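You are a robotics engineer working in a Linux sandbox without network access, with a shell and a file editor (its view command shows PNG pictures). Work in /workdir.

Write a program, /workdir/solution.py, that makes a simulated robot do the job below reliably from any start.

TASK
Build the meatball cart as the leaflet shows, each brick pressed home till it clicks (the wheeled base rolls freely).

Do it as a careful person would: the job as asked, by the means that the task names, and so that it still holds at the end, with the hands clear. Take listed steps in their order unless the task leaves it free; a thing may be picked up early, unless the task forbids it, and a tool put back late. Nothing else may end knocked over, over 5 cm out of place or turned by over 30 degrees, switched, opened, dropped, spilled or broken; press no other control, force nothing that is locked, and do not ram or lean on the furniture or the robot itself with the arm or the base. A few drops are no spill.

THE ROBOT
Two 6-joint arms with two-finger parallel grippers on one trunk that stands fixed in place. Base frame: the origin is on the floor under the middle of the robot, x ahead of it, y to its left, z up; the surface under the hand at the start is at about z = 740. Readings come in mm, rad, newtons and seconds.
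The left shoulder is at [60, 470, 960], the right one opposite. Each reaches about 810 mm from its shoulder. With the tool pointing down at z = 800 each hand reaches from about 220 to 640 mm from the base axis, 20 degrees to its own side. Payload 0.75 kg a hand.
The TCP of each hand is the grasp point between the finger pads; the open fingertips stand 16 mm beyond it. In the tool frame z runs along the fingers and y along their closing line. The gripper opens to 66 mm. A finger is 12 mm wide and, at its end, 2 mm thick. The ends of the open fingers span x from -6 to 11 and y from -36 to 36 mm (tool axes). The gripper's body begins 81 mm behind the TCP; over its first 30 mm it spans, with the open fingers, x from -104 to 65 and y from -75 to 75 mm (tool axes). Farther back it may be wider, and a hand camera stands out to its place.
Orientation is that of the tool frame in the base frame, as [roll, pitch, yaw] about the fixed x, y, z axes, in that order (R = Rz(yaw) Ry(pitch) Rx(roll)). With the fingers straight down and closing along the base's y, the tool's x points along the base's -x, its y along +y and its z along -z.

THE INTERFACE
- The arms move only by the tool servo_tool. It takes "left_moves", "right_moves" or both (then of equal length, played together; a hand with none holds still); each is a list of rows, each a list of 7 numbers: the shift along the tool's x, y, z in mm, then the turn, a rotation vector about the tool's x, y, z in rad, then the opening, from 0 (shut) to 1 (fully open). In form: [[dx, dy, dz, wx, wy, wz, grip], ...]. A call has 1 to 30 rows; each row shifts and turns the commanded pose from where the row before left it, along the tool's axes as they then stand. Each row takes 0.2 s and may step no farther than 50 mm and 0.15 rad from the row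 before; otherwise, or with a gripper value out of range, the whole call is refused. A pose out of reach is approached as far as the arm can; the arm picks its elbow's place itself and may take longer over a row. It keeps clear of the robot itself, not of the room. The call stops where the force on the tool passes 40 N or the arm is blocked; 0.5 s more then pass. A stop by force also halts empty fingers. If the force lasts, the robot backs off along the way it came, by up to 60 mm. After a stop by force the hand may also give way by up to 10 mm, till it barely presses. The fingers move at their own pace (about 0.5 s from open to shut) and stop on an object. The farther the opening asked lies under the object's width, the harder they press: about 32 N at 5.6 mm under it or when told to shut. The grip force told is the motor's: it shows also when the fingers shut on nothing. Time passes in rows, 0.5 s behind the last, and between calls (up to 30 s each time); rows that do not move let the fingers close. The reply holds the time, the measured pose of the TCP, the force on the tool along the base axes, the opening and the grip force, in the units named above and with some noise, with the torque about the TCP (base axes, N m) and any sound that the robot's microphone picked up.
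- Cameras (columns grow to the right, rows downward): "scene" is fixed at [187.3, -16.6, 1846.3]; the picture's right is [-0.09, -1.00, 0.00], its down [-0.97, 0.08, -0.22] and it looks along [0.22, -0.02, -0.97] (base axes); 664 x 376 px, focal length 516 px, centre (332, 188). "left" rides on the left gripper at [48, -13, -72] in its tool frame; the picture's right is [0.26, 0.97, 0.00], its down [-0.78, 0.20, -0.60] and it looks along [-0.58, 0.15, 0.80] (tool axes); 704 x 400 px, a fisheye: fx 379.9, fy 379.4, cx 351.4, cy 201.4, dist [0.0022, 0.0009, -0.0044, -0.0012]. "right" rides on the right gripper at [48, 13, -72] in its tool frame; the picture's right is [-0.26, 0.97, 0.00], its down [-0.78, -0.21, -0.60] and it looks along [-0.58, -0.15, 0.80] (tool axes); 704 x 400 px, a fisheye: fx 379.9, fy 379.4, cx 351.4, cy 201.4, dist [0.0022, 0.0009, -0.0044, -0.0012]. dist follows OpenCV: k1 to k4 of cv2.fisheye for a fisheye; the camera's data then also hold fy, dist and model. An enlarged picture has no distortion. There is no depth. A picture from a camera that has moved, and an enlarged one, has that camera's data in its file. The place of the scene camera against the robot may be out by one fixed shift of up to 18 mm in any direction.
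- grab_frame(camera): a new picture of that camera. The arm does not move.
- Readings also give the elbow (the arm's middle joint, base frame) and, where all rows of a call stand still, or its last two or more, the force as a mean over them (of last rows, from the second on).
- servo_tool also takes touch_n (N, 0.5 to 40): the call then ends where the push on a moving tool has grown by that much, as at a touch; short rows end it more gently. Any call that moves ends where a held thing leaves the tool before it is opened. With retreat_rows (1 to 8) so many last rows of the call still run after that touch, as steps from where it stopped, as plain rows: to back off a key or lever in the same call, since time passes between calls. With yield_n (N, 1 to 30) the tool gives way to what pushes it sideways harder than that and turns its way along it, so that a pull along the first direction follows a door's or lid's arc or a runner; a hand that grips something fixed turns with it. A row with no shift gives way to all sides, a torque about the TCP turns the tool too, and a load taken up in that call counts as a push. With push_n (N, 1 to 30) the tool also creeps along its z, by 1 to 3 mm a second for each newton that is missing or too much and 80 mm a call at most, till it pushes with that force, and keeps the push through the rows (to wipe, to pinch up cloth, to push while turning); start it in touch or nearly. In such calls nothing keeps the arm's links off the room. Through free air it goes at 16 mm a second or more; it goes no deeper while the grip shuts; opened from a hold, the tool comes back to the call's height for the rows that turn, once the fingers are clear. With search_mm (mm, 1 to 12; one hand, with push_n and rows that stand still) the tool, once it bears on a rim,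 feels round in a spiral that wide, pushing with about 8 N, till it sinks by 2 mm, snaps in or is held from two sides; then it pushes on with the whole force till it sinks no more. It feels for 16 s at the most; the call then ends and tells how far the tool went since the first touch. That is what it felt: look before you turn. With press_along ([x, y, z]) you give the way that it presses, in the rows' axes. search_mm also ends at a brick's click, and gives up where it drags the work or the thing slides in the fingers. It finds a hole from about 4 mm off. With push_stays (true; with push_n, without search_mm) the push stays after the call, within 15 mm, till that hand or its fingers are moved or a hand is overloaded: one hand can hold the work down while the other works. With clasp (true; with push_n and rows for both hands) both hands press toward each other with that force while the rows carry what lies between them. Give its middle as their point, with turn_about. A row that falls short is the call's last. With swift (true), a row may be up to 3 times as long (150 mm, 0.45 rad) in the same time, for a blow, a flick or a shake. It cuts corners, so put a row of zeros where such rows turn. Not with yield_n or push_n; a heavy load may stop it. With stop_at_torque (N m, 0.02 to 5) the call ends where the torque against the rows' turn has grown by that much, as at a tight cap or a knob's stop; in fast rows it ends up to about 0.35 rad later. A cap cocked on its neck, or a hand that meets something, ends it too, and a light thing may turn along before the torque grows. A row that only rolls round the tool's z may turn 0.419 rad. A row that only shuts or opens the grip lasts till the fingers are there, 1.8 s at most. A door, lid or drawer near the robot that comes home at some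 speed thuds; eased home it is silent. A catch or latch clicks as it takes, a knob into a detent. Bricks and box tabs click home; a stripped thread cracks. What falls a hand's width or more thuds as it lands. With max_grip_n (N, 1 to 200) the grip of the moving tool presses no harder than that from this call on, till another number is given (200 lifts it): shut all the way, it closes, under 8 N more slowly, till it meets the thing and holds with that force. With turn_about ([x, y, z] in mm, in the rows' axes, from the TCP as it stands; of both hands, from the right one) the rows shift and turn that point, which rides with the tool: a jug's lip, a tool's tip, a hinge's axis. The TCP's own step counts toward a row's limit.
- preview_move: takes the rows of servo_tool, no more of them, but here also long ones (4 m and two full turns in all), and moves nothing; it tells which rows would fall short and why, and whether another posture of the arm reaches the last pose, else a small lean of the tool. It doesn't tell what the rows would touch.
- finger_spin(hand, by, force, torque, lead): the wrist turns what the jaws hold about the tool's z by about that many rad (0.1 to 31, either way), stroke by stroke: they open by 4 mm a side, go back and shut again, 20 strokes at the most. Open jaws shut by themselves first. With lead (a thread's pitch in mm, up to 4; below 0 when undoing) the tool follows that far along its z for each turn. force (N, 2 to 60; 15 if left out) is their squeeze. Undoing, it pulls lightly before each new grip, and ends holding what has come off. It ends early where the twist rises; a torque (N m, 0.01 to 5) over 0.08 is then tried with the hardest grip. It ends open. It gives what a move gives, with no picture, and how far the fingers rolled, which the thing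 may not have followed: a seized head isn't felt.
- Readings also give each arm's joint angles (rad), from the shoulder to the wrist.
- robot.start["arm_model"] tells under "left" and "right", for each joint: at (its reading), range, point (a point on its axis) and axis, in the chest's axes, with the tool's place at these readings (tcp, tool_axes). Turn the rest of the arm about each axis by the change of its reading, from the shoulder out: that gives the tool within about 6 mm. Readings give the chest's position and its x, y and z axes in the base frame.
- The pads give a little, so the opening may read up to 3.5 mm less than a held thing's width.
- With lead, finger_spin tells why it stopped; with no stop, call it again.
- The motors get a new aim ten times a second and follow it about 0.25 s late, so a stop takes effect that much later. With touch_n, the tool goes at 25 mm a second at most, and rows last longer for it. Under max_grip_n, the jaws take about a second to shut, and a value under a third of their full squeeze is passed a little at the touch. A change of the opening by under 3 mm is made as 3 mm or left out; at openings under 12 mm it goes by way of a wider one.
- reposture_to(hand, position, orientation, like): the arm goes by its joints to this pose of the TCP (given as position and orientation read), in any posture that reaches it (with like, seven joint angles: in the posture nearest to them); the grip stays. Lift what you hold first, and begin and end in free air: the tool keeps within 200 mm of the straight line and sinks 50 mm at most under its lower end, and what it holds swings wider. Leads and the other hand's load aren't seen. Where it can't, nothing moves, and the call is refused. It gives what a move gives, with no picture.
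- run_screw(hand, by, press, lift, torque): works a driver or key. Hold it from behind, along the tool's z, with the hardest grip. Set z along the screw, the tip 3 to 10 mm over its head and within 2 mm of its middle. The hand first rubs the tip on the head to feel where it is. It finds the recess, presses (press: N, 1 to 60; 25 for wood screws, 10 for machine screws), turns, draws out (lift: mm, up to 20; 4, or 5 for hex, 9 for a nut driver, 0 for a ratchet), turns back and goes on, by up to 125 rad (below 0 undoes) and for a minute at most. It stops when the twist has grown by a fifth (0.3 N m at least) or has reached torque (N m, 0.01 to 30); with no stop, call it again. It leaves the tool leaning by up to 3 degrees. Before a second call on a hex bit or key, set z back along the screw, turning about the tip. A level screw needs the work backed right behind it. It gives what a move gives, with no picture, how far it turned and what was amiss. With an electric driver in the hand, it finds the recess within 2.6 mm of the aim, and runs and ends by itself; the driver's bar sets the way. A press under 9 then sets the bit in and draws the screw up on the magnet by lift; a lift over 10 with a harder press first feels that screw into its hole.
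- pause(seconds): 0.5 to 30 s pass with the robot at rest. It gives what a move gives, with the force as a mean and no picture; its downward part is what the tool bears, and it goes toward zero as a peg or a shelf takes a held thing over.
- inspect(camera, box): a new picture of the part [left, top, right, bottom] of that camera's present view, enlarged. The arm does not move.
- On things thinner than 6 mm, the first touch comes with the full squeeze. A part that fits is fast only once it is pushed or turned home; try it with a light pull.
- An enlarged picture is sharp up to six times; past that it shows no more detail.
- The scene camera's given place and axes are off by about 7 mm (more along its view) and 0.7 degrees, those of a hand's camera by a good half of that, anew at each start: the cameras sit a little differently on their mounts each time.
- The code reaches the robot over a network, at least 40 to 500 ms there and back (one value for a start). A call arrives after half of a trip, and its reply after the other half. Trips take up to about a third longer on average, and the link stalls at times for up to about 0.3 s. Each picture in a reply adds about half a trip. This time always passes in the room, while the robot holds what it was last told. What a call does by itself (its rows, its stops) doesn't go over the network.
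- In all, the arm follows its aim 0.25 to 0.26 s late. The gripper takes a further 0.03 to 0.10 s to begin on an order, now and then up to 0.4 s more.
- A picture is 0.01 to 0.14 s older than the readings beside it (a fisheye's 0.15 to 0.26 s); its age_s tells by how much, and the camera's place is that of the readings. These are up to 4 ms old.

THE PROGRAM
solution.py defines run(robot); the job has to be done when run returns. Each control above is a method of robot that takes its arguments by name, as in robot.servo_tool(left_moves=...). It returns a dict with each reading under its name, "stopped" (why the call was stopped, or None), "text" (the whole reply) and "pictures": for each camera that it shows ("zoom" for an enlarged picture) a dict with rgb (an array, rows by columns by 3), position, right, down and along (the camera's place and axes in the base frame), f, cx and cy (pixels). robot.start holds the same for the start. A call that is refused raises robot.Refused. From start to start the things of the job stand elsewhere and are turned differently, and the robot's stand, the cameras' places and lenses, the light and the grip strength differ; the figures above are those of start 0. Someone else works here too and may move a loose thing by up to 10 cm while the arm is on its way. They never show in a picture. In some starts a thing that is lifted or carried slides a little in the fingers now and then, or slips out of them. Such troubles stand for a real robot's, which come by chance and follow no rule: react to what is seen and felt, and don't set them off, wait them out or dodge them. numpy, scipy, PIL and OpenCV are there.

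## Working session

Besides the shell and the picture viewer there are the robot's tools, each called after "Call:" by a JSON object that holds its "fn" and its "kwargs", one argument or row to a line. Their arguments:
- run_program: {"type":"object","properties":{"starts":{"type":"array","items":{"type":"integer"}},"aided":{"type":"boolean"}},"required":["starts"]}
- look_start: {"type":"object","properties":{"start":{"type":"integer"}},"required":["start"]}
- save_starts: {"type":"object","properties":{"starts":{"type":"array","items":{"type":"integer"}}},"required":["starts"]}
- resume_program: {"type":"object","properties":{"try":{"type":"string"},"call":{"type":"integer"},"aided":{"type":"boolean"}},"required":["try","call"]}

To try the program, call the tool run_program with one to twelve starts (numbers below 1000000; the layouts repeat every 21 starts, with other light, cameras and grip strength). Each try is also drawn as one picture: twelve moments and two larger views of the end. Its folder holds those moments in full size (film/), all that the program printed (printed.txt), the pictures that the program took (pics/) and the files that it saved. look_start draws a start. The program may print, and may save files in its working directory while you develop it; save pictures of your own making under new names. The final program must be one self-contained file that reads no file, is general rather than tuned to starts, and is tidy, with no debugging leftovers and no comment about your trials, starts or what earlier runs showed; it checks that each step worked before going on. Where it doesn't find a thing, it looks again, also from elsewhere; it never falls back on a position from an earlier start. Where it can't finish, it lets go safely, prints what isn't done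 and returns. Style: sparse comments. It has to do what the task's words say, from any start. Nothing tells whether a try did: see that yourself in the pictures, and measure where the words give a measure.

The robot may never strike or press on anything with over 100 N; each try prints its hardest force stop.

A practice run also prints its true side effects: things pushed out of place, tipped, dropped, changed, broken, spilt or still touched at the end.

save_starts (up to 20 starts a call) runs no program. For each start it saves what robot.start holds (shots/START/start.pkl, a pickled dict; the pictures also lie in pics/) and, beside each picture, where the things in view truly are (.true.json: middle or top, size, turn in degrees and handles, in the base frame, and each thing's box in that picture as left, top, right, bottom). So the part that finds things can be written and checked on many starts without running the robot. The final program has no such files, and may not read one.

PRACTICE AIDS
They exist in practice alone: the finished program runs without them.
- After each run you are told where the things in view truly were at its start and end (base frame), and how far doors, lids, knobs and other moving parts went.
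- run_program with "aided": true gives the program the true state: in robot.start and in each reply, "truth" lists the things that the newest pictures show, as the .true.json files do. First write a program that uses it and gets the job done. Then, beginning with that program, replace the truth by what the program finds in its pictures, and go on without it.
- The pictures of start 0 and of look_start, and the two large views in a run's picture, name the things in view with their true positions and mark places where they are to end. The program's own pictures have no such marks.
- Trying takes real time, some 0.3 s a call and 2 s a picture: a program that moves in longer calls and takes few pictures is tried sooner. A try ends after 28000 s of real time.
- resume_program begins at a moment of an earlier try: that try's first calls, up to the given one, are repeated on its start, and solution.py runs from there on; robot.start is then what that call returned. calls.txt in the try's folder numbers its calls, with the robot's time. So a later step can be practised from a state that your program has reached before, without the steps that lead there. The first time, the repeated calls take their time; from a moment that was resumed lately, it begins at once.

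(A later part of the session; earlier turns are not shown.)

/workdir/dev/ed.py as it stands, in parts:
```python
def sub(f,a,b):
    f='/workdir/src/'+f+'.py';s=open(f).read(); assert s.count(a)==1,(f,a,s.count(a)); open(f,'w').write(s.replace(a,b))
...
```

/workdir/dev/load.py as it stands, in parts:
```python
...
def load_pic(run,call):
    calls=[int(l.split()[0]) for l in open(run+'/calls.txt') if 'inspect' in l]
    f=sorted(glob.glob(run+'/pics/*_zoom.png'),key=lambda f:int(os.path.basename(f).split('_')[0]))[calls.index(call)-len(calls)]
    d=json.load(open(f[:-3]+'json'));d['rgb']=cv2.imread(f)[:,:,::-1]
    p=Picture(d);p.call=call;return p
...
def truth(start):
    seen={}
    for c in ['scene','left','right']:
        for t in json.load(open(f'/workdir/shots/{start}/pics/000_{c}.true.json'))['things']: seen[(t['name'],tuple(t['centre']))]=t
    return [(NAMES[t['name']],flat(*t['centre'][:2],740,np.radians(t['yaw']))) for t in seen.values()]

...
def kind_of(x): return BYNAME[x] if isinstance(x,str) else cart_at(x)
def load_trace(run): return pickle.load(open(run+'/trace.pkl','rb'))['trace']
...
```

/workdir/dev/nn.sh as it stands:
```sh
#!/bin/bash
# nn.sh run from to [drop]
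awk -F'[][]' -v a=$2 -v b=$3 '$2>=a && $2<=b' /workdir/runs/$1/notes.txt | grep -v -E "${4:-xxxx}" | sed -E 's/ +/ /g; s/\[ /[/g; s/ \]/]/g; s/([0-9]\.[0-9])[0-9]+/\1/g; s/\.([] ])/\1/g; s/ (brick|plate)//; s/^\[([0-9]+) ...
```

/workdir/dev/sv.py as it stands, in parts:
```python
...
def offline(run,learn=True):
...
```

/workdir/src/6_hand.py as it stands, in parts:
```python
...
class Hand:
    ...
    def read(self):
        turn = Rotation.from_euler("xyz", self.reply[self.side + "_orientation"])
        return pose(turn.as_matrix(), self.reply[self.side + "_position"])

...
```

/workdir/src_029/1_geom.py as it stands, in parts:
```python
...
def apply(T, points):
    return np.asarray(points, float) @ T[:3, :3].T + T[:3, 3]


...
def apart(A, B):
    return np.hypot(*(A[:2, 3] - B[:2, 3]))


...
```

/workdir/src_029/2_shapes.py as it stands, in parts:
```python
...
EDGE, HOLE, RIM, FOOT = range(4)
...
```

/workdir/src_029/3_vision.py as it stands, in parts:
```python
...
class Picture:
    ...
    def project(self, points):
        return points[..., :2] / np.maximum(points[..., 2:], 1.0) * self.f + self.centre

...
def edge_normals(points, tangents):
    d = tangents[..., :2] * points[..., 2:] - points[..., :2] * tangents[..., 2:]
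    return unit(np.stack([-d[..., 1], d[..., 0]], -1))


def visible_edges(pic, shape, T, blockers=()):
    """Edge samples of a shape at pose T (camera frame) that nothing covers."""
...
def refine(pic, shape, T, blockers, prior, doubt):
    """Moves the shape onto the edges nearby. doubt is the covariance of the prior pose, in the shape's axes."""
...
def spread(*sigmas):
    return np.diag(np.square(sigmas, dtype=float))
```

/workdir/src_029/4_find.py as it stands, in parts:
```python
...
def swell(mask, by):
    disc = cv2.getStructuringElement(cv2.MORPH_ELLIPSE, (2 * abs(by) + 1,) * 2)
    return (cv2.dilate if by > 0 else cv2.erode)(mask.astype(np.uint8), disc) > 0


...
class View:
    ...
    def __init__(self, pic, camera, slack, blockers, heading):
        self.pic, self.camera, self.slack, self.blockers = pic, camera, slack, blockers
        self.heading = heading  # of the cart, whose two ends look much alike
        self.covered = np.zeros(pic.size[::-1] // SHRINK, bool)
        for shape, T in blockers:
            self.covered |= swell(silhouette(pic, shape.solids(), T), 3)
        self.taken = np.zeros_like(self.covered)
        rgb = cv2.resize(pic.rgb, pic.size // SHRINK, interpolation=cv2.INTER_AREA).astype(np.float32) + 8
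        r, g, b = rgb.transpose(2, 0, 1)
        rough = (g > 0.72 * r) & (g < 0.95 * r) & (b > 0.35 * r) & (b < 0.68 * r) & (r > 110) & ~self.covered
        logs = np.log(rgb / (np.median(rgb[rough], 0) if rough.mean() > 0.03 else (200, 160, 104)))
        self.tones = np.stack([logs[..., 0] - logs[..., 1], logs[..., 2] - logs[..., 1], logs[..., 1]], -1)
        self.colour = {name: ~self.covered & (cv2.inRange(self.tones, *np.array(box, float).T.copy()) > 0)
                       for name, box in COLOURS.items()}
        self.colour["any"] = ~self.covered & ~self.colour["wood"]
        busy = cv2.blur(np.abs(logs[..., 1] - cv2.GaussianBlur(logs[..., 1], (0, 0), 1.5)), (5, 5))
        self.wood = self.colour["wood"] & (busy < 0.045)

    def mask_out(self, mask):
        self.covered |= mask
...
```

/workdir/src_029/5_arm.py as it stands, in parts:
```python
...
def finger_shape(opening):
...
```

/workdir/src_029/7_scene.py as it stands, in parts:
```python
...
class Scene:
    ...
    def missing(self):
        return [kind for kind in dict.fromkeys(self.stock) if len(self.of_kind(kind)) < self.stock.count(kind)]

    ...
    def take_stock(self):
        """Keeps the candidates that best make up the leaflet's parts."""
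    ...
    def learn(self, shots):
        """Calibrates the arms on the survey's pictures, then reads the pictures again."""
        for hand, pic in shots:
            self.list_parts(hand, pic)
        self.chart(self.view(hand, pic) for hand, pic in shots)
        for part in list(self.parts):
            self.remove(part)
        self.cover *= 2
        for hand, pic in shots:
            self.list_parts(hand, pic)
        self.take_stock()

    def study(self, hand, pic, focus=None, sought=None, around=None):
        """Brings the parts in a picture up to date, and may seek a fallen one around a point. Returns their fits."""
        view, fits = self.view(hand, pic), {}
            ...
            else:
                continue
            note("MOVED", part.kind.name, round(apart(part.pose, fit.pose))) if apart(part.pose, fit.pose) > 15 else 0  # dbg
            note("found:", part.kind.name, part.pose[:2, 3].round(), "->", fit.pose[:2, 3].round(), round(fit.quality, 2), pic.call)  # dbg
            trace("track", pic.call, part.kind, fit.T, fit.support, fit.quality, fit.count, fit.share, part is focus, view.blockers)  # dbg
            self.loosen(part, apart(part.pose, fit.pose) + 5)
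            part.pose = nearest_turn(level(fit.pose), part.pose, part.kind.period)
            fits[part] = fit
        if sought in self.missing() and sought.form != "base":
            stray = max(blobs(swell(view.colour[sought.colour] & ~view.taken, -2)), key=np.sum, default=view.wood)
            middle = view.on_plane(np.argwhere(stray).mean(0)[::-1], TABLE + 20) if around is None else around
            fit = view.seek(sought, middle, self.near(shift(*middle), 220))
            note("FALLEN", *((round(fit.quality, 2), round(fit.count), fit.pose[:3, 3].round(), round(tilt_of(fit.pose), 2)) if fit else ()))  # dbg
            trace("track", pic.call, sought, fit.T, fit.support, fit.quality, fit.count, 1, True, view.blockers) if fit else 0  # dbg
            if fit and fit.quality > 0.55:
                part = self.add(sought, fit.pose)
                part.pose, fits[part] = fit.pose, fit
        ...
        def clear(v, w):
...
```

```bash
cd /workdir && sed -n 320,600p src/9_job.py
```

```text
            hand.glide(seat.over(seat.gate + 7), 8, still=1)
            self.watch(seat)
            return False
        hand.sink(seat.over(seat.sill - 3.7))
        # A push turns a big round part in the fingers, unless it has begun to go on.
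        perched = seat.kind.form == "round" and seat.kind.nx > 1 and seat.offset()[2] > STUD_H - 0.4
        for force, floor in ((0 if perched else seat.light_push, -2), (seat.hard_push, -1.5)):
            first = seat.offset(), hand.force  # dbg
            if force and not seat.clicked:
                hand.bear(force, seat.over(floor)[2, 3])
            note("  land" if floor == -2 else "  hard", first[0][:3], first[1][2], "->", seat.offset()[:3], hand.force[2], "CLICK" * seat.clicked)  # dbg
            if not seat.clicked:  # no click must fall into the time of a picture, which brings no sound
                hand.lean(-max(hand.force[2] / 2, 4))
                note("  eased", seat.offset()[:3], hand.force[2], "CLICK" * seat.clicked)  # dbg
            seat.roll_along()
            if seat.clicked:
                break
            if not self.sits(seat):
                return False
        return True

    def sits(self, seat):
        """Whether a part that has not clicked has gone onto its studs; if not, it is lifted again."""
        hand = seat.hand
        offset = seat.measure(hand.inspect())
        if seat.kind.nx == 1 and abs(offset[2] - STUD_H) < 2.2:
            hand.deepen(offset[2] - STUD_H)
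            offset = seat.measure(hand.pic)
        if np.hypot(*offset[:2]) < (2 if offset[2] < 2.2 else 0.45) and offset[2] < 4 or self.lift_off(seat, hand.pic):
            return True
        seat.learn(offset)
        self.scene.loosen(seat.cart, 3)
        self.watch(seat, hand.pic)
        return False

    def lift_off(self, seat, before):
        """Lifts a part off the studs. Tells if it is on them after all; the cart, which came up too, is then set down."""
        hand = seat.hand
        hand.relax()
        if seat.clicked:
            return True
        hand.glide(seat.over(max(seat.hover + 4, seat.offset()[2] + 8)), 8, still=1)
        if not seat.came_along(before, hand.picture()):
            hand.inspect(hand.pic)
            return False
        note("  CAME UP")  # dbg
        hand.glide(seat.over(0.5), 5, still=1)
        return True

    def engage(self, seat):
        """Brings a held part onto its studs."""
        hand = seat.hand
        self.travel(hand, seat.over(seat.cart.kind.height + STUD_H + 14 - seat.place[2, 3]), still=2)
        self.watch(seat)
        hand.glide(seat.over(seat.gate + 4), 8, still=1)
        self.watch(seat)
        for _ in range(16):
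            X = seat.over(0)
            if not hand.arm.reaches(X) or self.planner.room(X, hand.grasp.width + 2, self.scene.blocks()) < 0.3:
                raise Trouble(f"the {seat.kind.name} cannot be pressed on as it is held")
            if seat.offset()[2] > seat.gate - 2 > 10:
                self.thread(seat)
            if self.land(seat):
                return
        raise Trouble(f"the {seat.kind.name} does not find its studs")

    def press_home(self, seat):
        """Presses a part that has clicked a little harder, so that it is right home."""
        hand = seat.hand
        hand.bear(min(hand.force[2] + 4 * min(seat.kind.ny, 2), seat.hard_push, 30), seat.over(-4)[2, 3])
        note("  home", seat.offset()[:3], hand.force[2])  # dbg
        if hand.holding:
            seat.roll_along()
            if seat.kind.ny > 1:
                self.roll_back(seat)

    def thumb(self, hand, cart, spot, blow):
        """Presses on a spot of the cart with the shut fingertips; the last push is harder by a blow (N)."""
        T, clicks = self.planner.thumb_pose(hand, cart, spot), hand.clicks
        if T is None or cart.unseen:
            return
        hand.grip = 0.0
        self.travel(hand, shift(z=STUD_H + 20) @ cart.pose @ T, still=3)
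        hand.settle(shift(z=STUD_H + 7) @ cart.pose @ T, (1.2, 1.2, 2))
        hand.sink(cart.pose @ T)
        floor = (cart.pose @ T)[2, 3] - 4
        hand.bear(38, floor)
        if hand.clicks > clicks:
            hand.bear(hand.force[2] + 6, floor)
        elif hand.force[2] > 20 and blow:
            hand.lean(blow)
        note("  thumb", spot, gap_between(cart.pose @ T, hand.tips)[:3], hand.force, "CLICK" * (hand.clicks - clicks))  # dbg
        hand.relax()
        hand.glide(shift(z=25) @ hand.tips, 8, still=1)
        self.scene.loosen(cart, 3)
        self.look(hand, cart)

    def secure(self, hand, cart, near):
        """Presses on the cart's parts, the nearest to a place first, till all that came loose have clicked again."""
        spots = [spot for _, kind, place in LEAFLET[:self.built] for spot in thumb_spots(kind, place)]
        for spot in sorted(spots, key=lambda spot: np.linalg.norm(spot - near[:3, 3])):
            if self.loose > 0:
                self.confirm(cart)
                self.thumb(hand, cart, spot, 0)

    def roll_back(self, seat):
        """Rolls a cart that has strayed back to its site, by the part just pressed on."""
        way = (inv(seat.cart.pose) @ self.planner.site)[0, 3]
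        if abs(way) > 18:
            note("  roll back", way)  # dbg
            with contextlib.suppress(Trouble):
                seat.hand.relax()
                seat.hand.glide(seat.cart.pose @ shift(way) @ inv(seat.cart.pose) @ seat.hand.tips, 4, still=1)
            seat.roll_along()

    def mount(self, hand, cart, place):
        seat, pops = Seat(hand, cart, place), hand.pops
        note("mount", seat.kind.name, "gate", round(seat.gate, 1), seat.aside, "roll", hand.arm.joints(seat.over(0))[5].round(2))  # dbg
        checkpoint(self, locals())  # dbg
        try:
            self.engage(seat)
        except Trouble:
            near = hand.holding and cart in self.scene.parts and seat.offset()[2] < 25
            if near and not seat.clicked:
                hand.relax()
            if not (seat.clicked or near and self.lift_off(seat, hand.picture())):
                raise
            if not seat.clicked:
                hand.bear(seat.hard_push, seat.over(-1.5)[2, 3])
        if seat.clicked and hand.holding and seat.kind is not WINDOW:
            self.press_home(seat)
        self.set_built(cart, self.built + 1)
        self.scene.loosen(cart, 3)
        with contextlib.suppress(Trouble):
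            self.release(hand, 2, 30)
            self.look(hand, cart)
        for blow, spot in itertools.product((8, 15, 22), thumb_spots(seat.kind, place)):
            if not seat.clicked or blow == 8 and (seat.kind is COUNTER or self.loose > 0):
                with contextlib.suppress(Trouble):
                    self.thumb(hand, cart, spot, blow * (not seat.clicked))
        if hand.pops > pops:
            self.secure(hand, cart, place)

    def shift_part(self, move):
        if not move:
            raise Trouble("there is no way to take a part")
        self.pick(move)
        self.put_down(move.hand, move.goal)

    def clearing(self, W, depth):
        """A move for a part that has fallen, or that lies deeper than that in the berth of a cart at W."""
        parts, inside = self.planner.in_the_way(W[None, :3, 3])
        order = sorted(zip(parts, inside[0]), key=lambda pair: -pair[1] - pair[0].pose[2, 3])
        return next(filter(None, (self.planner.rescue(part) for part, by in order
                                  if (part.astray or by > depth) and len(part.misses) < 4)), None)

    def set_up(self):
        """Brings the base to a place where one hand can reach all of it."""
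        (base, *_), = self.locate(BASE)
        move = self.planner.choose_site(base)
        first = self.clearing(move.goal, 0) if move else self.planner.rescue(base) or self.planner.way_for(base)
        self.shift_part(first or move)
        return not first

    def add(self, count):
        """Does the next thing towards a cart with that many parts on. Tells whether it has them."""
        if self.built >= count:
            return True
        planner, (_, kind, place) = self.planner, LEAFLET[self.built]
        (cart, *_), parts = self.locate(self.scene.stock[0], kind)
        move = self.clearing(cart.pose, 20)
        if move:
            return self.shift_part(move)
        for hand in sorted(self.hands, key=lambda hand: hand is not planner.builder):
            if seatings := planner.seatings(hand, cart, kind, place):
                planner.builder = hand
                break
        else:
            raise Stuck("the cart is out of reach")
        move = best(planner.direct(hand, part, seatings) for part in parts)
        if move:
            self.pick(move)
            self.mount(hand, cart, move.goal)
            return True

        def judge(part, W):
            return min(25.0, planner.direct(hand, part, seatings, W).cost - seatings[0][0].cost - seatings[0][1])

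        move = best(planner.transfer(part, functools.partial(judge, part)) for part in parts)
        self.shift_part(move or best(map(planner.way_for, parts)))

    def check(self):
        """Looks the cart over, and presses again if a part is still loose."""
        (cart, *_), = self.locate(self.scene.stock[0])
        self.secure(self.planner.builder, cart, shift(z=cart.kind.height))
        return True

    def stow(self, hand):
        """Sets a held part down on the nearest free spot, or else where it was taken."""
        part = Part(hand.load, level(hand.tips @ hand.hold))
        move = self.planner.rescue(part, [Move(0.0, hand, part, Grasp(inv(hand.hold), hand.grasp.width), None)])
        try:
            self.put_down(hand, move.goal if move else self.scene.last_seen[hand.load])
        except Trouble:
            if hand.load and hand.reply["stopped"]:  # it has come down on something, and is left there
                self.scene.last_seen[hand.load] = hand.tips
                self.release(hand, 3.5, 40)
            raise

    def recover(self):
        """Gets both hands empty and into free air."""
        for hand in self.hands:
            if hand.load and not hand.holding:
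                note("LOST", hand.load.name, hand.opening, hand.tips[:3, 3])  # dbg
                self.scene.last_seen[hand.load], hand.load = hand.tips, None
            if hand.grip == 0 and not hand.load:
                hand.set_grip(min(hand.opening + 6, OPEN))
            if hand.tips[2, 3] < TABLE + 50:
                hand.glide(shift(z=45) @ hand.tips)
            if hand.load:
                self.stow(hand)

    def persist(self, action, *args):
        """Repeats an action till it says that it is done, with a fresh start after each trouble."""
        troubled, reason = False, "too many tries"
        for _ in range(20):
            try:
                if troubled:
                    self.recover()
                troubled = False
                if action(*args):
                    return
            except (Trouble, ValueError, cv2.error) as trouble:
                note("TROUBLE", trouble)  # dbg
                if not isinstance(trouble, Trouble): import traceback; note("BUG", traceback.format_exc())  # dbg
                troubled, reason = True, trouble
        raise Stuck(reason)

    def build(self):
        self.persist(self.survey)
        note("missing", [kind.name for kind in self.scene.missing()])  # dbg
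        self.persist(self.set_up)
        self.assemble()

    def assemble(self):
        for count in range(self.built + 1, len(LEAFLET) + 1):
            checkpoint(self)  # dbg
            self.persist(self.add, count)
            note("DONE", count - 1, STOCK[count].name, "loose", self.loose, "cpu", round(time.process_time()))  # dbg
        self.persist(self.check)

    def retire(self):
        """Lets go of everything and takes both hands away."""
        self.recover()
        for hand in self.hands:
            self.park(hand)
        return True

    def report(self):
        for step, kind, _ in LEAFLET[self.built:]:
            print(f"Not done: the {kind.name} of step {step}.")
        if self.loose > 0:
            print(f"Not done: {self.loose} of the parts came loose and did not click again.")
        elif self.built == len(LEAFLET):
            print("The cart is built, and every part has clicked.")


def run(robot):
    job = Job(robot)
    try:
        job.build()
    except Stuck as reason:
        print(f"Stopping: {reason}.")
    try:
        job.persist(job.retire)
    except Stuck as reason:
        print(f"Not done: the hands are not clear, as {reason}.")
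    job.report()
```

```bash
cd /workdir && cat dev/sv.py dev/load.py dev/ed.py dev/res.sh dev/t43.py; ls runs/036_start18 runs/036_start18/pics | head -60
```

```text
# offline survey from a run's raw pictures
exec(open('/workdir/dev/load.py').read())
def offline(run,learn=True):
    run=sorted(glob.glob(f'/workdir/runs/{run}*'))[0];s=int(run.split('start')[-1])
    class R: start=pickle.load(open(f'/workdir/shots/{s}/start.pkl','rb'))
    J=Job(R);calls=[int(l.split()[0]) for l in open(run+'/calls.txt') if 'inspect' in l][:16];shots=[]
    for n,h in enumerate(J.hands):
        m=inv(h.read)@Picture(R.start['pictures'][h.side]).T;h.mounts=[twist(m)];pics=[]
        for c in calls[8*n:8*n+8]:
            p=load_pic(run,c);p.q=h.arm.angles(p.T@inv(m));p.opening=65.9;pics.append(p)
        h.find_fingers(pics);h.pic=pics[-1];shots+=[(h,p) for p in pics]
    if learn: J.scene.learn(shots)
    return J,shots,s
import glob,os,pickle,time,json
import numpy as np
np.set_printoptions(precision=2,suppress=True,linewidth=200)
TRACE=[];CALLS=[0]
np.set_printoptions(legacy='1.25')
def note(*a):
    with open('notes.txt','a') as f: print(f'[{CALLS[0]}]',*a,file=f)
def trace(what,*a):
    if what=='call': return CALLS[0]
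    if what=='track': a=(a[0],a[1].name if a[1].name!='cart' else len(a[1].bulk)-5,*a[2:-1],[(None if n==0 else [k.name for k in KINDS if k.shape is s][:1],T) for n,(s,T) in enumerate(a[-1])])
    if what=='shots': a=([(h.side,p.call,p.q,p.opening,h.fingers) for h,p in a[0]],)
    TRACE.append((what,CALLS[0],*a))
for _f in sorted(glob.glob(globals().get('SRC','/workdir/src')+'/*.py')):
    exec(compile(open(_f).read(),_f,'exec'),globals())
class Counted:
    def __init__(s,robot): s._r=robot;s.start=robot.start;s.Refused=robot.Refused
    def __getattr__(s,n):
        f=getattr(s._r,n)
        def call(*a,**k):
            if CALLS[0]>1500: raise KeyError('budget')
            CALLS[0]+=1;r=f(*a,**k)
            if n!='inspect': TRACE.append(('reply',CALLS[0],n,{a:b for a,b in r.items() if a not in('pictures','text')}))
            if r.get('heard'): note('heard',r['heard'])
            return r
        return call
def save_trace(robot): pickle.dump(dict(trace=TRACE,start={k:v for k,v in robot.start.items() if k!='pictures'}),open('trace.pkl','wb'))
def load_pic(run,call):
    calls=[int(l.split()[0]) for l in open(run+'/calls.txt') if 'inspect' in l]
    f=sorted(glob.glob(run+'/pics/*_zoom.png'),key=lambda f:int(os.path.basename(f).split('_')[0]))[calls.index(call)-len(calls)]
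    d=json.load(open(f[:-3]+'json'));d['rgb']=cv2.imread(f)[:,:,::-1]
    p=Picture(d);p.call=call;return p
def overlay(pic,items,scale=1.0,crop=None):
    im=pic.rgb.copy()
    if scale!=1: im=cv2.resize(im,None,fx=scale,fy=scale,interpolation=cv2.INTER_CUBIC)
    for it in items:
        shape,T=it[:2]; bl=it[2] if len(it)>2 else ()
        P,t,k=visible_edges(pic,shape,T,bl)
        for (u,v),kk in zip(pic.project(apply(T,P)),k):
            cv2.circle(im,(int(((u+.5)*scale-.5)*16),int(((v+.5)*scale-.5)*16)),14,[(0,255,0),(255,0,255),(0,255,255),(255,255,0)][kk],-1,cv2.LINE_AA,4)
    return im
def sheet(ims,out,cols=3):
    h=max(i.shape[0] for i in ims);w=max(i.shape[1] for i in ims)
    W=np.zeros((h*((len(ims)+cols-1)//cols),w*cols,3),np.uint8)
    for n,i in enumerate(ims): W[n//cols*h:n//cols*h+i.shape[0],n%cols*w:n%cols*w+i.shape[1]]=i
    cv2.imwrite(out,W[:,:,::-1])
NAMES={'dark grey wheeled base':BASE,'blue two-by-four brick':BLUE,'white one-by-four brick':BAR,'light green round brick':GREEN,'yellow three-by-four building plate':COUNTER,'grey round brick':GREY,'black two-by-two building plate':LID,'orange two-by-two brick':ORANGE,'white round brick':BOWLS,'red round brick':CHILLI,'brown round brick':SOY,'white one-by-four window frame':WINDOW,'red two-by-eight building plate':ROOF,'red two-by-three sloped brick':SLOPE}
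def truth(start):
    seen={}
    for c in ['scene','left','right']:
        for t in json.load(open(f'/workdir/shots/{start}/pics/000_{c}.true.json'))['things']: seen[(t['name'],tuple(t['centre']))]=t
    return [(NAMES[t['name']],flat(*t['centre'][:2],740,np.radians(t['yaw']))) for t in seen.values()]

BYNAME={k.name:k for k in KINDS}
cart_at=cart_with
def kind_of(x): return BYNAME[x] if isinstance(x,str) else cart_at(x)
def load_trace(run): return pickle.load(open(run+'/trace.pkl','rb'))['trace']
DEG=np.array([1,1,1,57.3,57.3,57.3])
import io
def _globals(): return {id(k):k.name for k in KINDS}
class _P(pickle.Pickler):
    def persistent_id(s,o):
        if isinstance(o,Counted): return 'robot'
        if isinstance(o,Kind): return o.name if id(o) in _G else str(len(o.bulk)-5)
class _U(pickle.Unpickler):
    def persistent_load(s,i): return s.robot if i=='robot' else cart_with(int(i)) if i.isdigit() else BYNAME[i]
    def find_class(s,m,n): return globals()[n] if n in('Job','Hand','Arm','Scene','Planner','Part','Kind','Shape','Seat','Move','Grasp','Picture') else super().find_class(m,n)
_G=_globals()
def checkpoint(job,extra=None):
    import sys,types
    mod=sys.modules.setdefault('ck',types.ModuleType('ck'))
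    for n in('Job','Hand','Arm','Scene','Planner','Part','Kind','Shape','Seat','Move','Grasp','Picture'):
        c=globals()[n];c.__module__='ck';setattr(mod,n,c)
    with open(f'ck_{CALLS[0]}.pkl','wb') as f: _P(f).dump((job,{k:v for k,v in (extra or {}).items() if k!='self'}))
def restore(robot,run,call):
    u=_U(open(sorted(glob.glob(f'/workdir/runs/{run}*'))[0]+f'/ck_{call}.pkl','rb'));u.robot=robot;CALLS[0]=call
    return u.load()
def sub(f,a,b):
    f='/workdir/src/'+f+'.py';s=open(f).read(); assert s.count(a)==1,(f,a,s.count(a)); open(f,'w').write(s.replace(a,b))
def cut(f,a,b,new):
    "replace from the start of a up to (not including) b; b=None: to the end"
    f='/workdir/src/'+f+'.py';s=open(f).read(); assert s.count(a)==1,(f,a,s.count(a));i=s.index(a);j=len(s) if b is None else s.index(b,i+1)
    open(f,'w').write(s[:i]+new+s[j:])
#!/bin/bash
# res.sh [run call]
if [ -n "$1" ]; then sed "s/^RESUME=None/RESUME=('$1',$2)/" /workdir/dev/sol_full.py > /workdir/solution.py; else cp /workdir/dev/sol_full.py /workdir/solution.py; fi
python3 -c "exec(open('/workdir/solution.py').read())"
exec(open('/workdir/dev/sv.py').read())
import re,os;os.chdir('/tmp')
class R: pass
def corr(before,after,T,count,blockers):
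    free=np.ones(after.size[::-1]//SHRINK,bool)
    for shape,X in blockers: free&=~swell(silhouette(after,shape.solids(),X),5)
    a,b=(np.dstack(p.slopes(3.0))[::SHRINK,::SHRINK] for p in (before,after))
    m=silhouette(after,cart_with(count).bulk,T)&free
    out=[];whole=unit(a[m].ravel())@unit(b[m].ravel())
    for _,k,pl in LEAFLET[:count][::-1]:
        m=silhouette(after,k.bulk,T@pl)&free;free&=~m
        if m.sum()>300: out.append((round(float(unit(a[m].ravel())@unit(b[m].ravel())),2),int(m.sum()),k.name[:8]))
    return round(float(whole),2),sorted(out)[::-1][:2]
res=[]
for d in sorted(glob.glob('/workdir/runs/029*')+glob.glob('/workdir/runs/035*')):
    L=open(d+'/notes.txt').read().split('\n');TR=load_trace(d);H={t[2]:t for t in TR if t[0]=='held'}
    for l in L:
        c=int(l[1:l.index(']')]) if l else 0
        if ' mount ' in l: ck=c
        if '  seen' in l: c0=c
        if '  along' in l and c in H:
            u=_U(open(f'{d}/ck_{ck}.pkl','rb'));u.robot=R();J,x=u.load();h=x['hand']
            r=corr(load_pic(d,c0),load_pic(d,c),H[c][4]@inv(x['place']),J.built,[(finger_shape(h.opening),h.fingers),(h.load.shape,H[c][4])])
            res.append((r[1][0][0] if r[1] else 0,d[-11:],c,h.load.name[:9],r))
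for r in sorted(res)[-12:]: print(r[1:])
print(len(res))
pickle.dump(0,open('/tmp/x','wb'))
J,shots,s=offline('036_start17',False);h=J.hands[0];run='/workdir/runs/036_start17'
for a,b in((890,893),(906,909),(921,924),(926,929)):
    A,B=load_pic(run,a),load_pic(run,b);B.opening=30.4;best_=None
    for g in grasps(SLOPE)[:12]:
        if g.width>40 or g.tilt: continue
        f=search(B,SLOPE.shape,h.fingers@inv(g.pose),h.fingers@pose_grid([(x,0,z) for x in np.arange(-4.5,5,1.5) for z in (-3,-1.5,0,1.5,3)],[EZ*0])@inv(g.pose),[(finger_shape(30.4),h.fingers)],spread(3,1,3,.02,.05,.02),3)
        if best_ is None or f.support>best_.support: best_=f
    place=LEAFLET[17][2];bl=[(finger_shape(30.4),h.fingers),(SLOPE.shape,best_.T)]
    print(a,b,round(best_.support,2),corr(A,B,best_.T@inv(place),17,bl))
    T=best_.T@inv(shift(z=3)@place);grid=np.arange(-4.5,4.6,1.5)
    fit=search(A,cart_with(17).shape,T,T@pose_grid(list(itertools.product(grid,grid,grid[1:-1])),[EZ*0]),bl,spread(3,3,2,.05,.05,.03),4)
    print('   seen',gap_between(place,inv(fit.T)@best_.T)*DEG,round(fit.support,2))
runs/036_start18:
calls.txt
film
film.png
pics
printed.txt
solution.py

runs/036_start18/pics:
000_left.json
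000_left.png
000_right.json
000_right.png
000_scene.json
000_scene.png
007_zoom.json
007_zoom.png
009_zoom.json
009_zoom.png
012_zoom.json
012_zoom.png
014_zoom.json
014_zoom.png
016_zoom.json
016_zoom.png
019_zoom.json
019_zoom.png
021_zoom.json
021_zoom.png
023_zoom.json
023_zoom.png
026_zoom.json
026_zoom.png
028_zoom.json
028_zoom.png
030_zoom.json
030_zoom.png
033_zoom.json
033_zoom.png
035_zoom.json
035_zoom.png
037_zoom.json
037_zoom.png
040_zoom.json
040_zoom.png
042_zoom.json
042_zoom.png
045_zoom.json
045_zoom.png
048_zoom.json
048_zoom.png
051_zoom.json
051_zoom.png
054_zoom.json
054_zoom.png
056_zoom.json
056_zoom.png
059_zoom.json
059_zoom.png
063_zoom.json
```

```bash
cd /workdir && cp -r src src_036 && cat > /tmp/e1.py <<'E'
exec(open('/workdir/dev/ed.py').read())
sub('4_find','''        self.wood = self.colour["wood"] & (busy < 0.045)
''','''        self.wood = self.colour["wood"] & (busy < 0.045)
        self.colour["yellow"] |= swell(swell(self.colour["yellow"], 5), -5) & ~self.wood  # glare bleaches it
''')
sub('7_scene','''        self.take_stock()

    def study''','''        self.take_stock()
        self.last_seen.clear()

    def study''')
sub('7_scene','''if sought in self.missing() and sought.form != "base":''','''if sought in self.missing() and sought in self.last_seen and sought.form != "base":''')
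E
python3 /tmp/e1.py; cat > dev/t44.py <<'E'
import sys
exec(open('/workdir/dev/sv.py').read())
os.chdir('/tmp')
for run in sys.argv[1:]:
    t0=time.process_time()
    J,shots,s=offline(run)
    T=truth(s);errs=[]
    for k,W in T:
        c=[apart(p.pose,W) for p in J.scene.parts if p.kind.colour==k.colour and p.kind.nx==k.nx]
        errs.append(min(c,default=999))
    low=sorted((round(float(p.votes.get(p.kind,0)),1),p.kind.name[:10]) for p in J.scene.parts)[:3]
    print(run,len(J.scene.parts),'missing',[k.name for k in J.scene.missing()],'maxerr',np.sort(errs)[-2:],len(T),low,round(time.process_time()-t0),flush=True)
E
ls runs | grep -E '^02[5-9]|^03' | tr '\n' ' '; timeout 500 python3 dev/t44.py 036_start18 036_start17
```

```text
025_start0 025_start1 025_start3 025_start4 025_start5 025_start6 025_start7 025_start8 026_start8 027_start1 027_start10 027_start4 027_start6 027_start7 027_start9 028_start1 028_start10 028_start11 028_start6 028_start7 028_start9 029_start1 029_start12 029_start13 029_start14 029_start15 029_start16 029_start6 029_start9 030_start13 031_start13 032_start13 033_start13 034_start13 035_start15 036_start17 036_start18 036_start18 20 missing [] maxerr [5.38 5.42] 16 [(1.2, 'red 1x1 ro'), (1.5, 'red sloped'), (1.7, 'yellow 3x4')] 25
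036_start17 20 missing [] maxerr [2.87 3.11] 16 [(2.2, 'orange 2x2'), (2.2, 'red 2x8 pl'), (2.3, 'black 2x2 ')] 26
```

```bash
cd /workdir && (nohup python3 dev/t44.py 025_start0 025_start3 025_start4 025_start5 025_start8 028_start7 028_start10 028_start11 029_start1 029_start6 029_start9 029_start12 029_start13 029_start14 029_start15 029_start16 > /tmp/t44.log 2>&1 &) ; grep -H "FALLEN" runs/02[6-9]*/notes.txt runs/03*/notes.txt | awk '{ if ($3>0.5) print }' | cut -c6-120 | head -40; cat dev/show.py
```

```text
027_start10/notes.txt:[96] FALLEN 0.53 123 [405. 384. 754.] 1.58
027_start10/notes.txt:[100] FALLEN 0.84 79 [406. 382. 756.] 1.54
027_start10/notes.txt:[3059] FALLEN 0.81 103 [590. 321. 749.] 1.52
027_start10/notes.txt:[3073] FALLEN 0.85 38 [620. 254. 743.] 0.03
027_start7/notes.txt:[470] FALLEN 0.79 82 [466. 396. 790.] 0.03
028_start11/notes.txt:[347] FALLEN 0.92 81 [ 347. -188.  739.] 0.01
029_start13/notes.txt:[710] FALLEN 0.52 88 [393. 365. 760.] 3.06
029_start13/notes.txt:[714] FALLEN 0.84 79 [383. 345. 844.] 0.05
029_start13/notes.txt:[738] FALLEN 0.61 99 [406.  11. 761.] 3.11
029_start13/notes.txt:[748] FALLEN 0.83 133 [366.  68. 768.] 3.08
029_start13/notes.txt:[756] FALLEN 0.66 104 [316. 154. 761.] 3.04
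029_start13/notes.txt:[766] FALLEN 0.62 107 [271. 197. 766.] 3.11
029_start15/notes.txt:[203] FALLEN 0.94 104 [485. 231. 773.] 0.01
029_start15/notes.txt:[238] FALLEN 0.57 34 [333. 328. 763.] 3.12
029_start6/notes.txt:[706] FALLEN 0.55 121 [506. 434. 855.] 2.13
029_start6/notes.txt:[712] FALLEN 0.55 128 [517. 421. 851.] 1.59
029_start6/notes.txt:[769] FALLEN 0.55 93 [483. 424. 838.] 1.05
029_start6/notes.txt:[793] FALLEN 0.55 125 [534. 359. 846.] 1.56
029_start6/notes.txt:[795] FALLEN 0.53 99 [513. 435. 851.] 1.53
029_start6/notes.txt:[799] FALLEN 0.51 124 [446. 404. 856.] 1.59
029_start6/notes.txt:[826] FALLEN 0.56 93 [482. 423. 836.] 1.07
029_start6/notes.txt:[842] FALLEN 0.62 49 [544. 426. 865.] 1.6
029_start6/notes.txt:[854] FALLEN 0.79 55 [548. 409. 878.] 3.12
029_start6/notes.txt:[888] FALLEN 0.88 83 [547. 409. 877.] 3.14
029_start6/notes.txt:[906] FALLEN 0.6 55 [500. 427. 818.] 1.1
029_start6/notes.txt:[926] FALLEN 0.51 115 [537. 359. 848.] 1.55
029_start6/notes.txt:[928] FALLEN 0.51 100 [513. 435. 851.] 1.53
029_start6/notes.txt:[959] FALLEN 0.54 97 [515. 437. 857.] 2.11
029_start6/notes.txt:[967] FALLEN 0.52 135 [491. 414. 849.] 2.59
029_start6/notes.txt:[993] FALLEN 0.61 142 [499. 410. 852.] 2.25
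029_start6/notes.txt:[1007] FALLEN 0.58 30 [470. 420. 772.] 2.1
029_start6/notes.txt:[1014] FALLEN 0.56 80 [439. 394. 851.] 1.55
029_start6/notes.txt:[1034] FALLEN 0.72 97 [411. 391. 820.] 0.93
029_start6/notes.txt:[1048] FALLEN 0.69 88 [459. 436. 790.] 2.15
029_start6/notes.txt:[1058] FALLEN 0.54 36 [482. 417. 773.] 1.95
029_start6/notes.txt:[1060] FALLEN 0.55 97 [482. 422. 849.] 2.5
029_start6/notes.txt:[1068] FALLEN 0.63 129 [542. 361. 846.] 1.57
# show.py run calls [o=overlay] [z=zoom on focus]
import sys
exec(open('/workdir/dev/load.py').read())
ims=[];opt=sys.argv[-1] if not sys.argv[-1][0].isdigit() else '';args=sys.argv[1:-1] if opt else sys.argv[1:]
for run,calls in zip(args[::2],args[1::2]):
  run=sorted(glob.glob(f'/workdir/runs/{run}*'))[0];TR=load_trace(run)
  for c in map(int,calls.split(',')):
    pic=load_pic(run,c);T=[t for t in TR if t[0]=='track' and t[2]==c]
    items=[(kind_of(t[3]).shape,t[4]) for t in T]+[(kind_of(t[3]).shape,t[4]) for t in TR if t[0]=='held' and t[2]==c]
    sc=2 if 'z' in opt else 1
    im=overlay(pic,items if 'o' in opt else [],sc)
    if 'g' in opt: im=(255*(im/255.)**.6).astype(np.uint8)
    if 'z' in opt:
        f=[(kind_of(t[3]),t[4]) for t in TR if t[0]=='held' and t[2]==c]+[(kind_of(t[3]),t[4]) for t in T if t[9]]
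        u,v=(pic.project(apply(f[0][1],[0,0,f[0][0].height/2]))*2).clip(250,1408-250).astype(int) if f else (704,704);im=im[v-250:v+250,u-250:u+250].copy()
    if 's' in opt: im=cv2.resize(im,None,fx=.7,fy=.7,interpolation=cv2.INTER_AREA)
    cv2.putText(im,str(c),(5,25),0,.9,(255,255,0),2);ims.append(im)
sheet(ims,'/tmp/s.png',min(len(ims),4 if ('z' in opt or 's' in opt) else 3))
```

```bash
cd /workdir && cat > dev/t45.py <<'E'
exec(open('/workdir/dev/load.py').read())
import re
from scipy.spatial import cKDTree
def edges_px(pic,kind,T,bl):
    P,t,k=visible_edges(pic,kind.shape,T,bl)
    cam=apply(T,P);return pic.project(cam),edge_normals(cam,t@T[:3,:3].T),k
for run in ['027_start10','027_start7','028_start11','029_start13','029_start15','029_start6']:
    d='/workdir/runs/'+run;TR=load_trace(d)
    op=65.9
    for l in open(d+'/notes.txt'):
        m=re.match(r'\[(\d+)\] FALLEN ([\d.]+)',l)
        if not m or float(m[2])<0.52: continue
        c=int(m[1]);T=[t for t in TR if t[0]=='track' and t[2]==c]
        if not T: continue
        pic=load_pic(d,c);f=T[-1];bl=[(finger_shape(op),f[10][0][1])]
        known=[t for t in T[:-1] if t[6]>0.4]
        kind=kind_of(f[3]);
        fit=refine(pic,kind.shape,f[4],bl,f[4],spread(.1,.1,.1,.002,.002,.002))
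        points,kinds,miss,sure,_=refine.detail
        cam=apply(fit.T,points);px=pic.project(cam);scale=pic.f/np.median(cam[:,2])
        P,t,k=visible_edges(pic,kind.shape,fit.T,bl)
        main=kinds<=HOLE;met=sure*(np.abs(miss)<max(1,.25*scale))
        old=np.zeros(len(px),bool)
        mask=np.zeros(pic.size[::-1],np.uint8)
        for t in known:
            kk=kind_of(t[3]);P,tt,k=visible_edges(pic,kk.shape,t[4],bl)
            a,b=(pic.project(apply(t[4],P+s*tt)) for s in (-.9,.9))
            cv2.polylines(mask,(np.stack([a,b],1)*16).astype(np.int32),False,1,3,shift=4)
        u,v=px.round().astype(int).clip(0,pic.size-1).T;old=mask[v,u]>0
        rest=main&~old
        print(run,c,kind.name[:10],'q',m[2],'sup',round(fit.support,2),'n',round(fit.count),'| old',round(old[main].mean(),2),'novel sup',round(met[rest].sum()/max(rest.sum(),1),2),'n',round(met[rest].sum()),'share',round(met[rest].sum()/main.sum(),2),len(known))
E
cd /tmp && python3 /workdir/dev/t45.py
```

```text
027_start10 96 orange 2x2 q 0.53 sup 0.82 n 113 | old 0.0 novel sup 0.82 n 113 share 0.82 4
027_start10 100 orange 2x2 q 0.84 sup 0.81 n 29 | old 0.0 novel sup 0.81 n 29 share 0.81 3
027_start10 3059 white 1x4  q 0.81 sup 0.69 n 56 | old 0.06 novel sup 0.67 n 51 share 0.63 7
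027_start10 3073 brown 1x1  q 0.85 sup 0.73 n 42 | old 0.12 novel sup 0.82 n 42 share 0.72 5
027_start7 470 grey round q 0.79 sup 0.75 n 81 | old 0.59 novel sup 0.8 n 35 share 0.33 1
028_start11 347 grey round q 0.92 sup 0.9 n 79 | old 0.0 novel sup 0.9 n 79 share 0.9 2
029_start13 710 red sloped q 0.52 sup 0.74 n 46 | old 0.0 novel sup 0.74 n 46 share 0.74 0
029_start13 714 red sloped q 0.84 sup 0.71 n 95 | old 0.35 novel sup 0.76 n 66 share 0.5 1
029_start13 738 red sloped q 0.61 sup 0.48 n 31 | old 0.0 novel sup 0.48 n 31 share 0.48 2
029_start13 748 red sloped q 0.83 sup 0.99 n 60 | old 0.0 novel sup 0.99 n 60 share 0.99 1
029_start13 756 red sloped q 0.66 sup 0.65 n 41 | old 0.0 novel sup 0.65 n 41 share 0.65 1
029_start13 766 red sloped q 0.62 sup 0.82 n 50 | old 0.0 novel sup 0.82 n 50 share 0.82 1
029_start15 203 green roun q 0.94 sup 0.94 n 104 | old 0.42 novel sup 0.98 n 63 share 0.56 4
029_start15 238 green roun q 0.57 sup 0.53 n 12 | old 0.0 novel sup 0.53 n 12 share 0.53 1
029_start6 706 window fra q 0.55 sup 0.7 n 82 | old 0.88 novel sup 0.07 n 1 share 0.01 4
029_start6 712 window fra q 0.55 sup 0.44 n 52 | old 0.5 novel sup 0.43 n 25 share 0.21 1
029_start6 769 window fra q 0.55 sup 0.57 n 63 | old 0.88 novel sup 0.18 n 2 share 0.02 1
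029_start6 793 window fra q 0.55 sup 0.43 n 45 | old 0.42 novel sup 0.37 n 22 share 0.21 2
029_start6 795 window fra q 0.53 sup 0.57 n 47 | old 0.61 novel sup 0.56 n 18 share 0.22 1
029_start6 826 window fra q 0.56 sup 0.56 n 64 | old 0.88 novel sup 0.13 n 2 share 0.01 1
029_start6 842 window fra q 0.62 sup 0.1 n 1 | old 0.27 novel sup 0.01 n 0 share 0.0 1
029_start6 854 window fra q 0.79 sup 0.75 n 32 | old 0.0 novel sup 0.75 n 32 share 0.75 0
029_start6 888 window fra q 0.88 sup 0.9 n 48 | old 0.89 novel sup 0.38 n 2 share 0.04 1
029_start6 906 window fra q 0.6 sup 0.56 n 24 | old 0.84 novel sup 0.0 n 0 share 0.0 4
029_start6 959 window fra q 0.54 sup 0.72 n 80 | old 0.93 novel sup 0.25 n 2 share 0.02 1
029_start6 967 window fra q 0.52 sup 0.71 n 84 | old 0.94 novel sup 0.0 n 0 share 0.0 1
029_start6 993 window fra q 0.61 sup 0.71 n 83 | old 0.8 novel sup 0.02 n 0 share 0.0 2
029_start6 1007 window fra q 0.58 sup 0.42 n 50 | old 0.5 novel sup 0.51 n 30 share 0.25 1
029_start6 1014 window fra q 0.56 sup 0.69 n 80 | old 0.85 novel sup 0.02 n 0 share 0.0 1
029_start6 1034 window fra q 0.72 sup 0.77 n 84 | old 0.87 novel sup 0.0 n 0 share 0.0 2
029_start6 1048 window fra q 0.69 sup 0.68 n 79 | old 0.11 novel sup 0.74 n 77 share 0.66 1
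029_start6 1058 window fra q 0.54 sup 0.46 n 40 | old 0.37 novel sup 0.66 n 36 share 0.41 1
029_start6 1060 window fra q 0.55 sup 0.84 n 74 | old 0.95 novel sup 0.0 n 0 share 0.0 1
029_start6 1068 window fra q 0.63 sup 0.41 n 44 | old 0.6 novel sup 0.12 n 5 share 0.05 2
```

```bash
cd /workdir && python3 dev/show.py 029_start13 738,748,756,766 029_start6 854,1048,712,1007 os; bash dev/nn.sh 029_start13 712 770 | cut -c1-150 | head -50
```

```text
712 FALLEN 0.4 69 [496 221 759] 1.5
712 look 
714 gone: cart [478 529] 714
714 found: cart [419 325] -> [419 325] 0.7 714
714 FALLEN 0.8 79 [383 345 844] 0.0
714 look 
714 pick red sloped left [383 345] cost 1 tilt -0.0 off 0 z 6.2 open 45.6 ASTRAY
716 look red sloped (0.8, 109)
717 at [1.3 0.6 2.4] [8 -4 -2]
718 at [1.6 1.0 5.7] [1 -2 5]
720 look red sloped (0.7, 80)
724 at [-0.4 0.3 0.9] [1 -0 5]
725 shut 30.4 32.9
727 held 0.7 77 [-0.4 -0.0 0.0 0.1 -0.0 0.1] | slid 0.7 
727 look 
727 put red sloped [300 160] 0.0
728 TROUBLE stopped in row 17 (left hand): the force on the tool passed its limit at 46 N (the readings are from af
728 put red sloped [310 140] 0.0
731 heard pop
734 TROUBLE stopped in row 6 (left hand): the force on the tool passed its limit at 65 N (the readings are from aft
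738 FALLEN 0.6 99 [406 11 761] 3.1
738 look 
738 pick red sloped right [404 13] cost 23 tilt 2.1 off 0 z 4.2 open 61.6 ASTRAY
741 weak 0.3 0.2 44
741 look red sloped not seen
741 TROUBLE the red sloped was not where it had been
744 weak 0.2 0.3 42
744 look red sloped not seen
746 weak 0.0 0.2 14
746 gone: red sloped [404 13] 746
746 look red sloped not seen
748 FALLEN 0.8 133 [366 68 768] 3.0
748 look 
748 pick red sloped right [366 68] cost 24 tilt -2.4 off 0 z 11.9 open 45.6 ASTRAY
752 weak 0.0 0.2 5
752 gone: red sloped [366 68] 752
752 look red sloped not seen
752 TROUBLE the red sloped was not where it had been
756 FALLEN 0.6 104 [316 154 761] 3.0
756 look 
756 pick red sloped left [316 153] cost 22 tilt 2.1 off 0 z 11.3 open 45.6 ASTRAY
757 heard click
757 TROUBLE stopped in row 17 (left hand): the force on the tool passed its limit at 45 N (the readings are from af
757 pick red sloped left [316 153] cost 29 tilt -2.4 off 0 z 4.8 open 61.6 ASTRAY
760 TROUBLE stopped in row 17 (left hand): the force on the tool passed its limit at 40 N (the readings are from af
760 pick red sloped left [316 153] cost 29 tilt -2.5 off 0 z 12.1 open 45.6 ASTRAY
764 weak 0.0 0.2 5
764 gone: red sloped [316 153] 764
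764 look red sloped not seen
764 TROUBLE the red sloped was not where it had been
```

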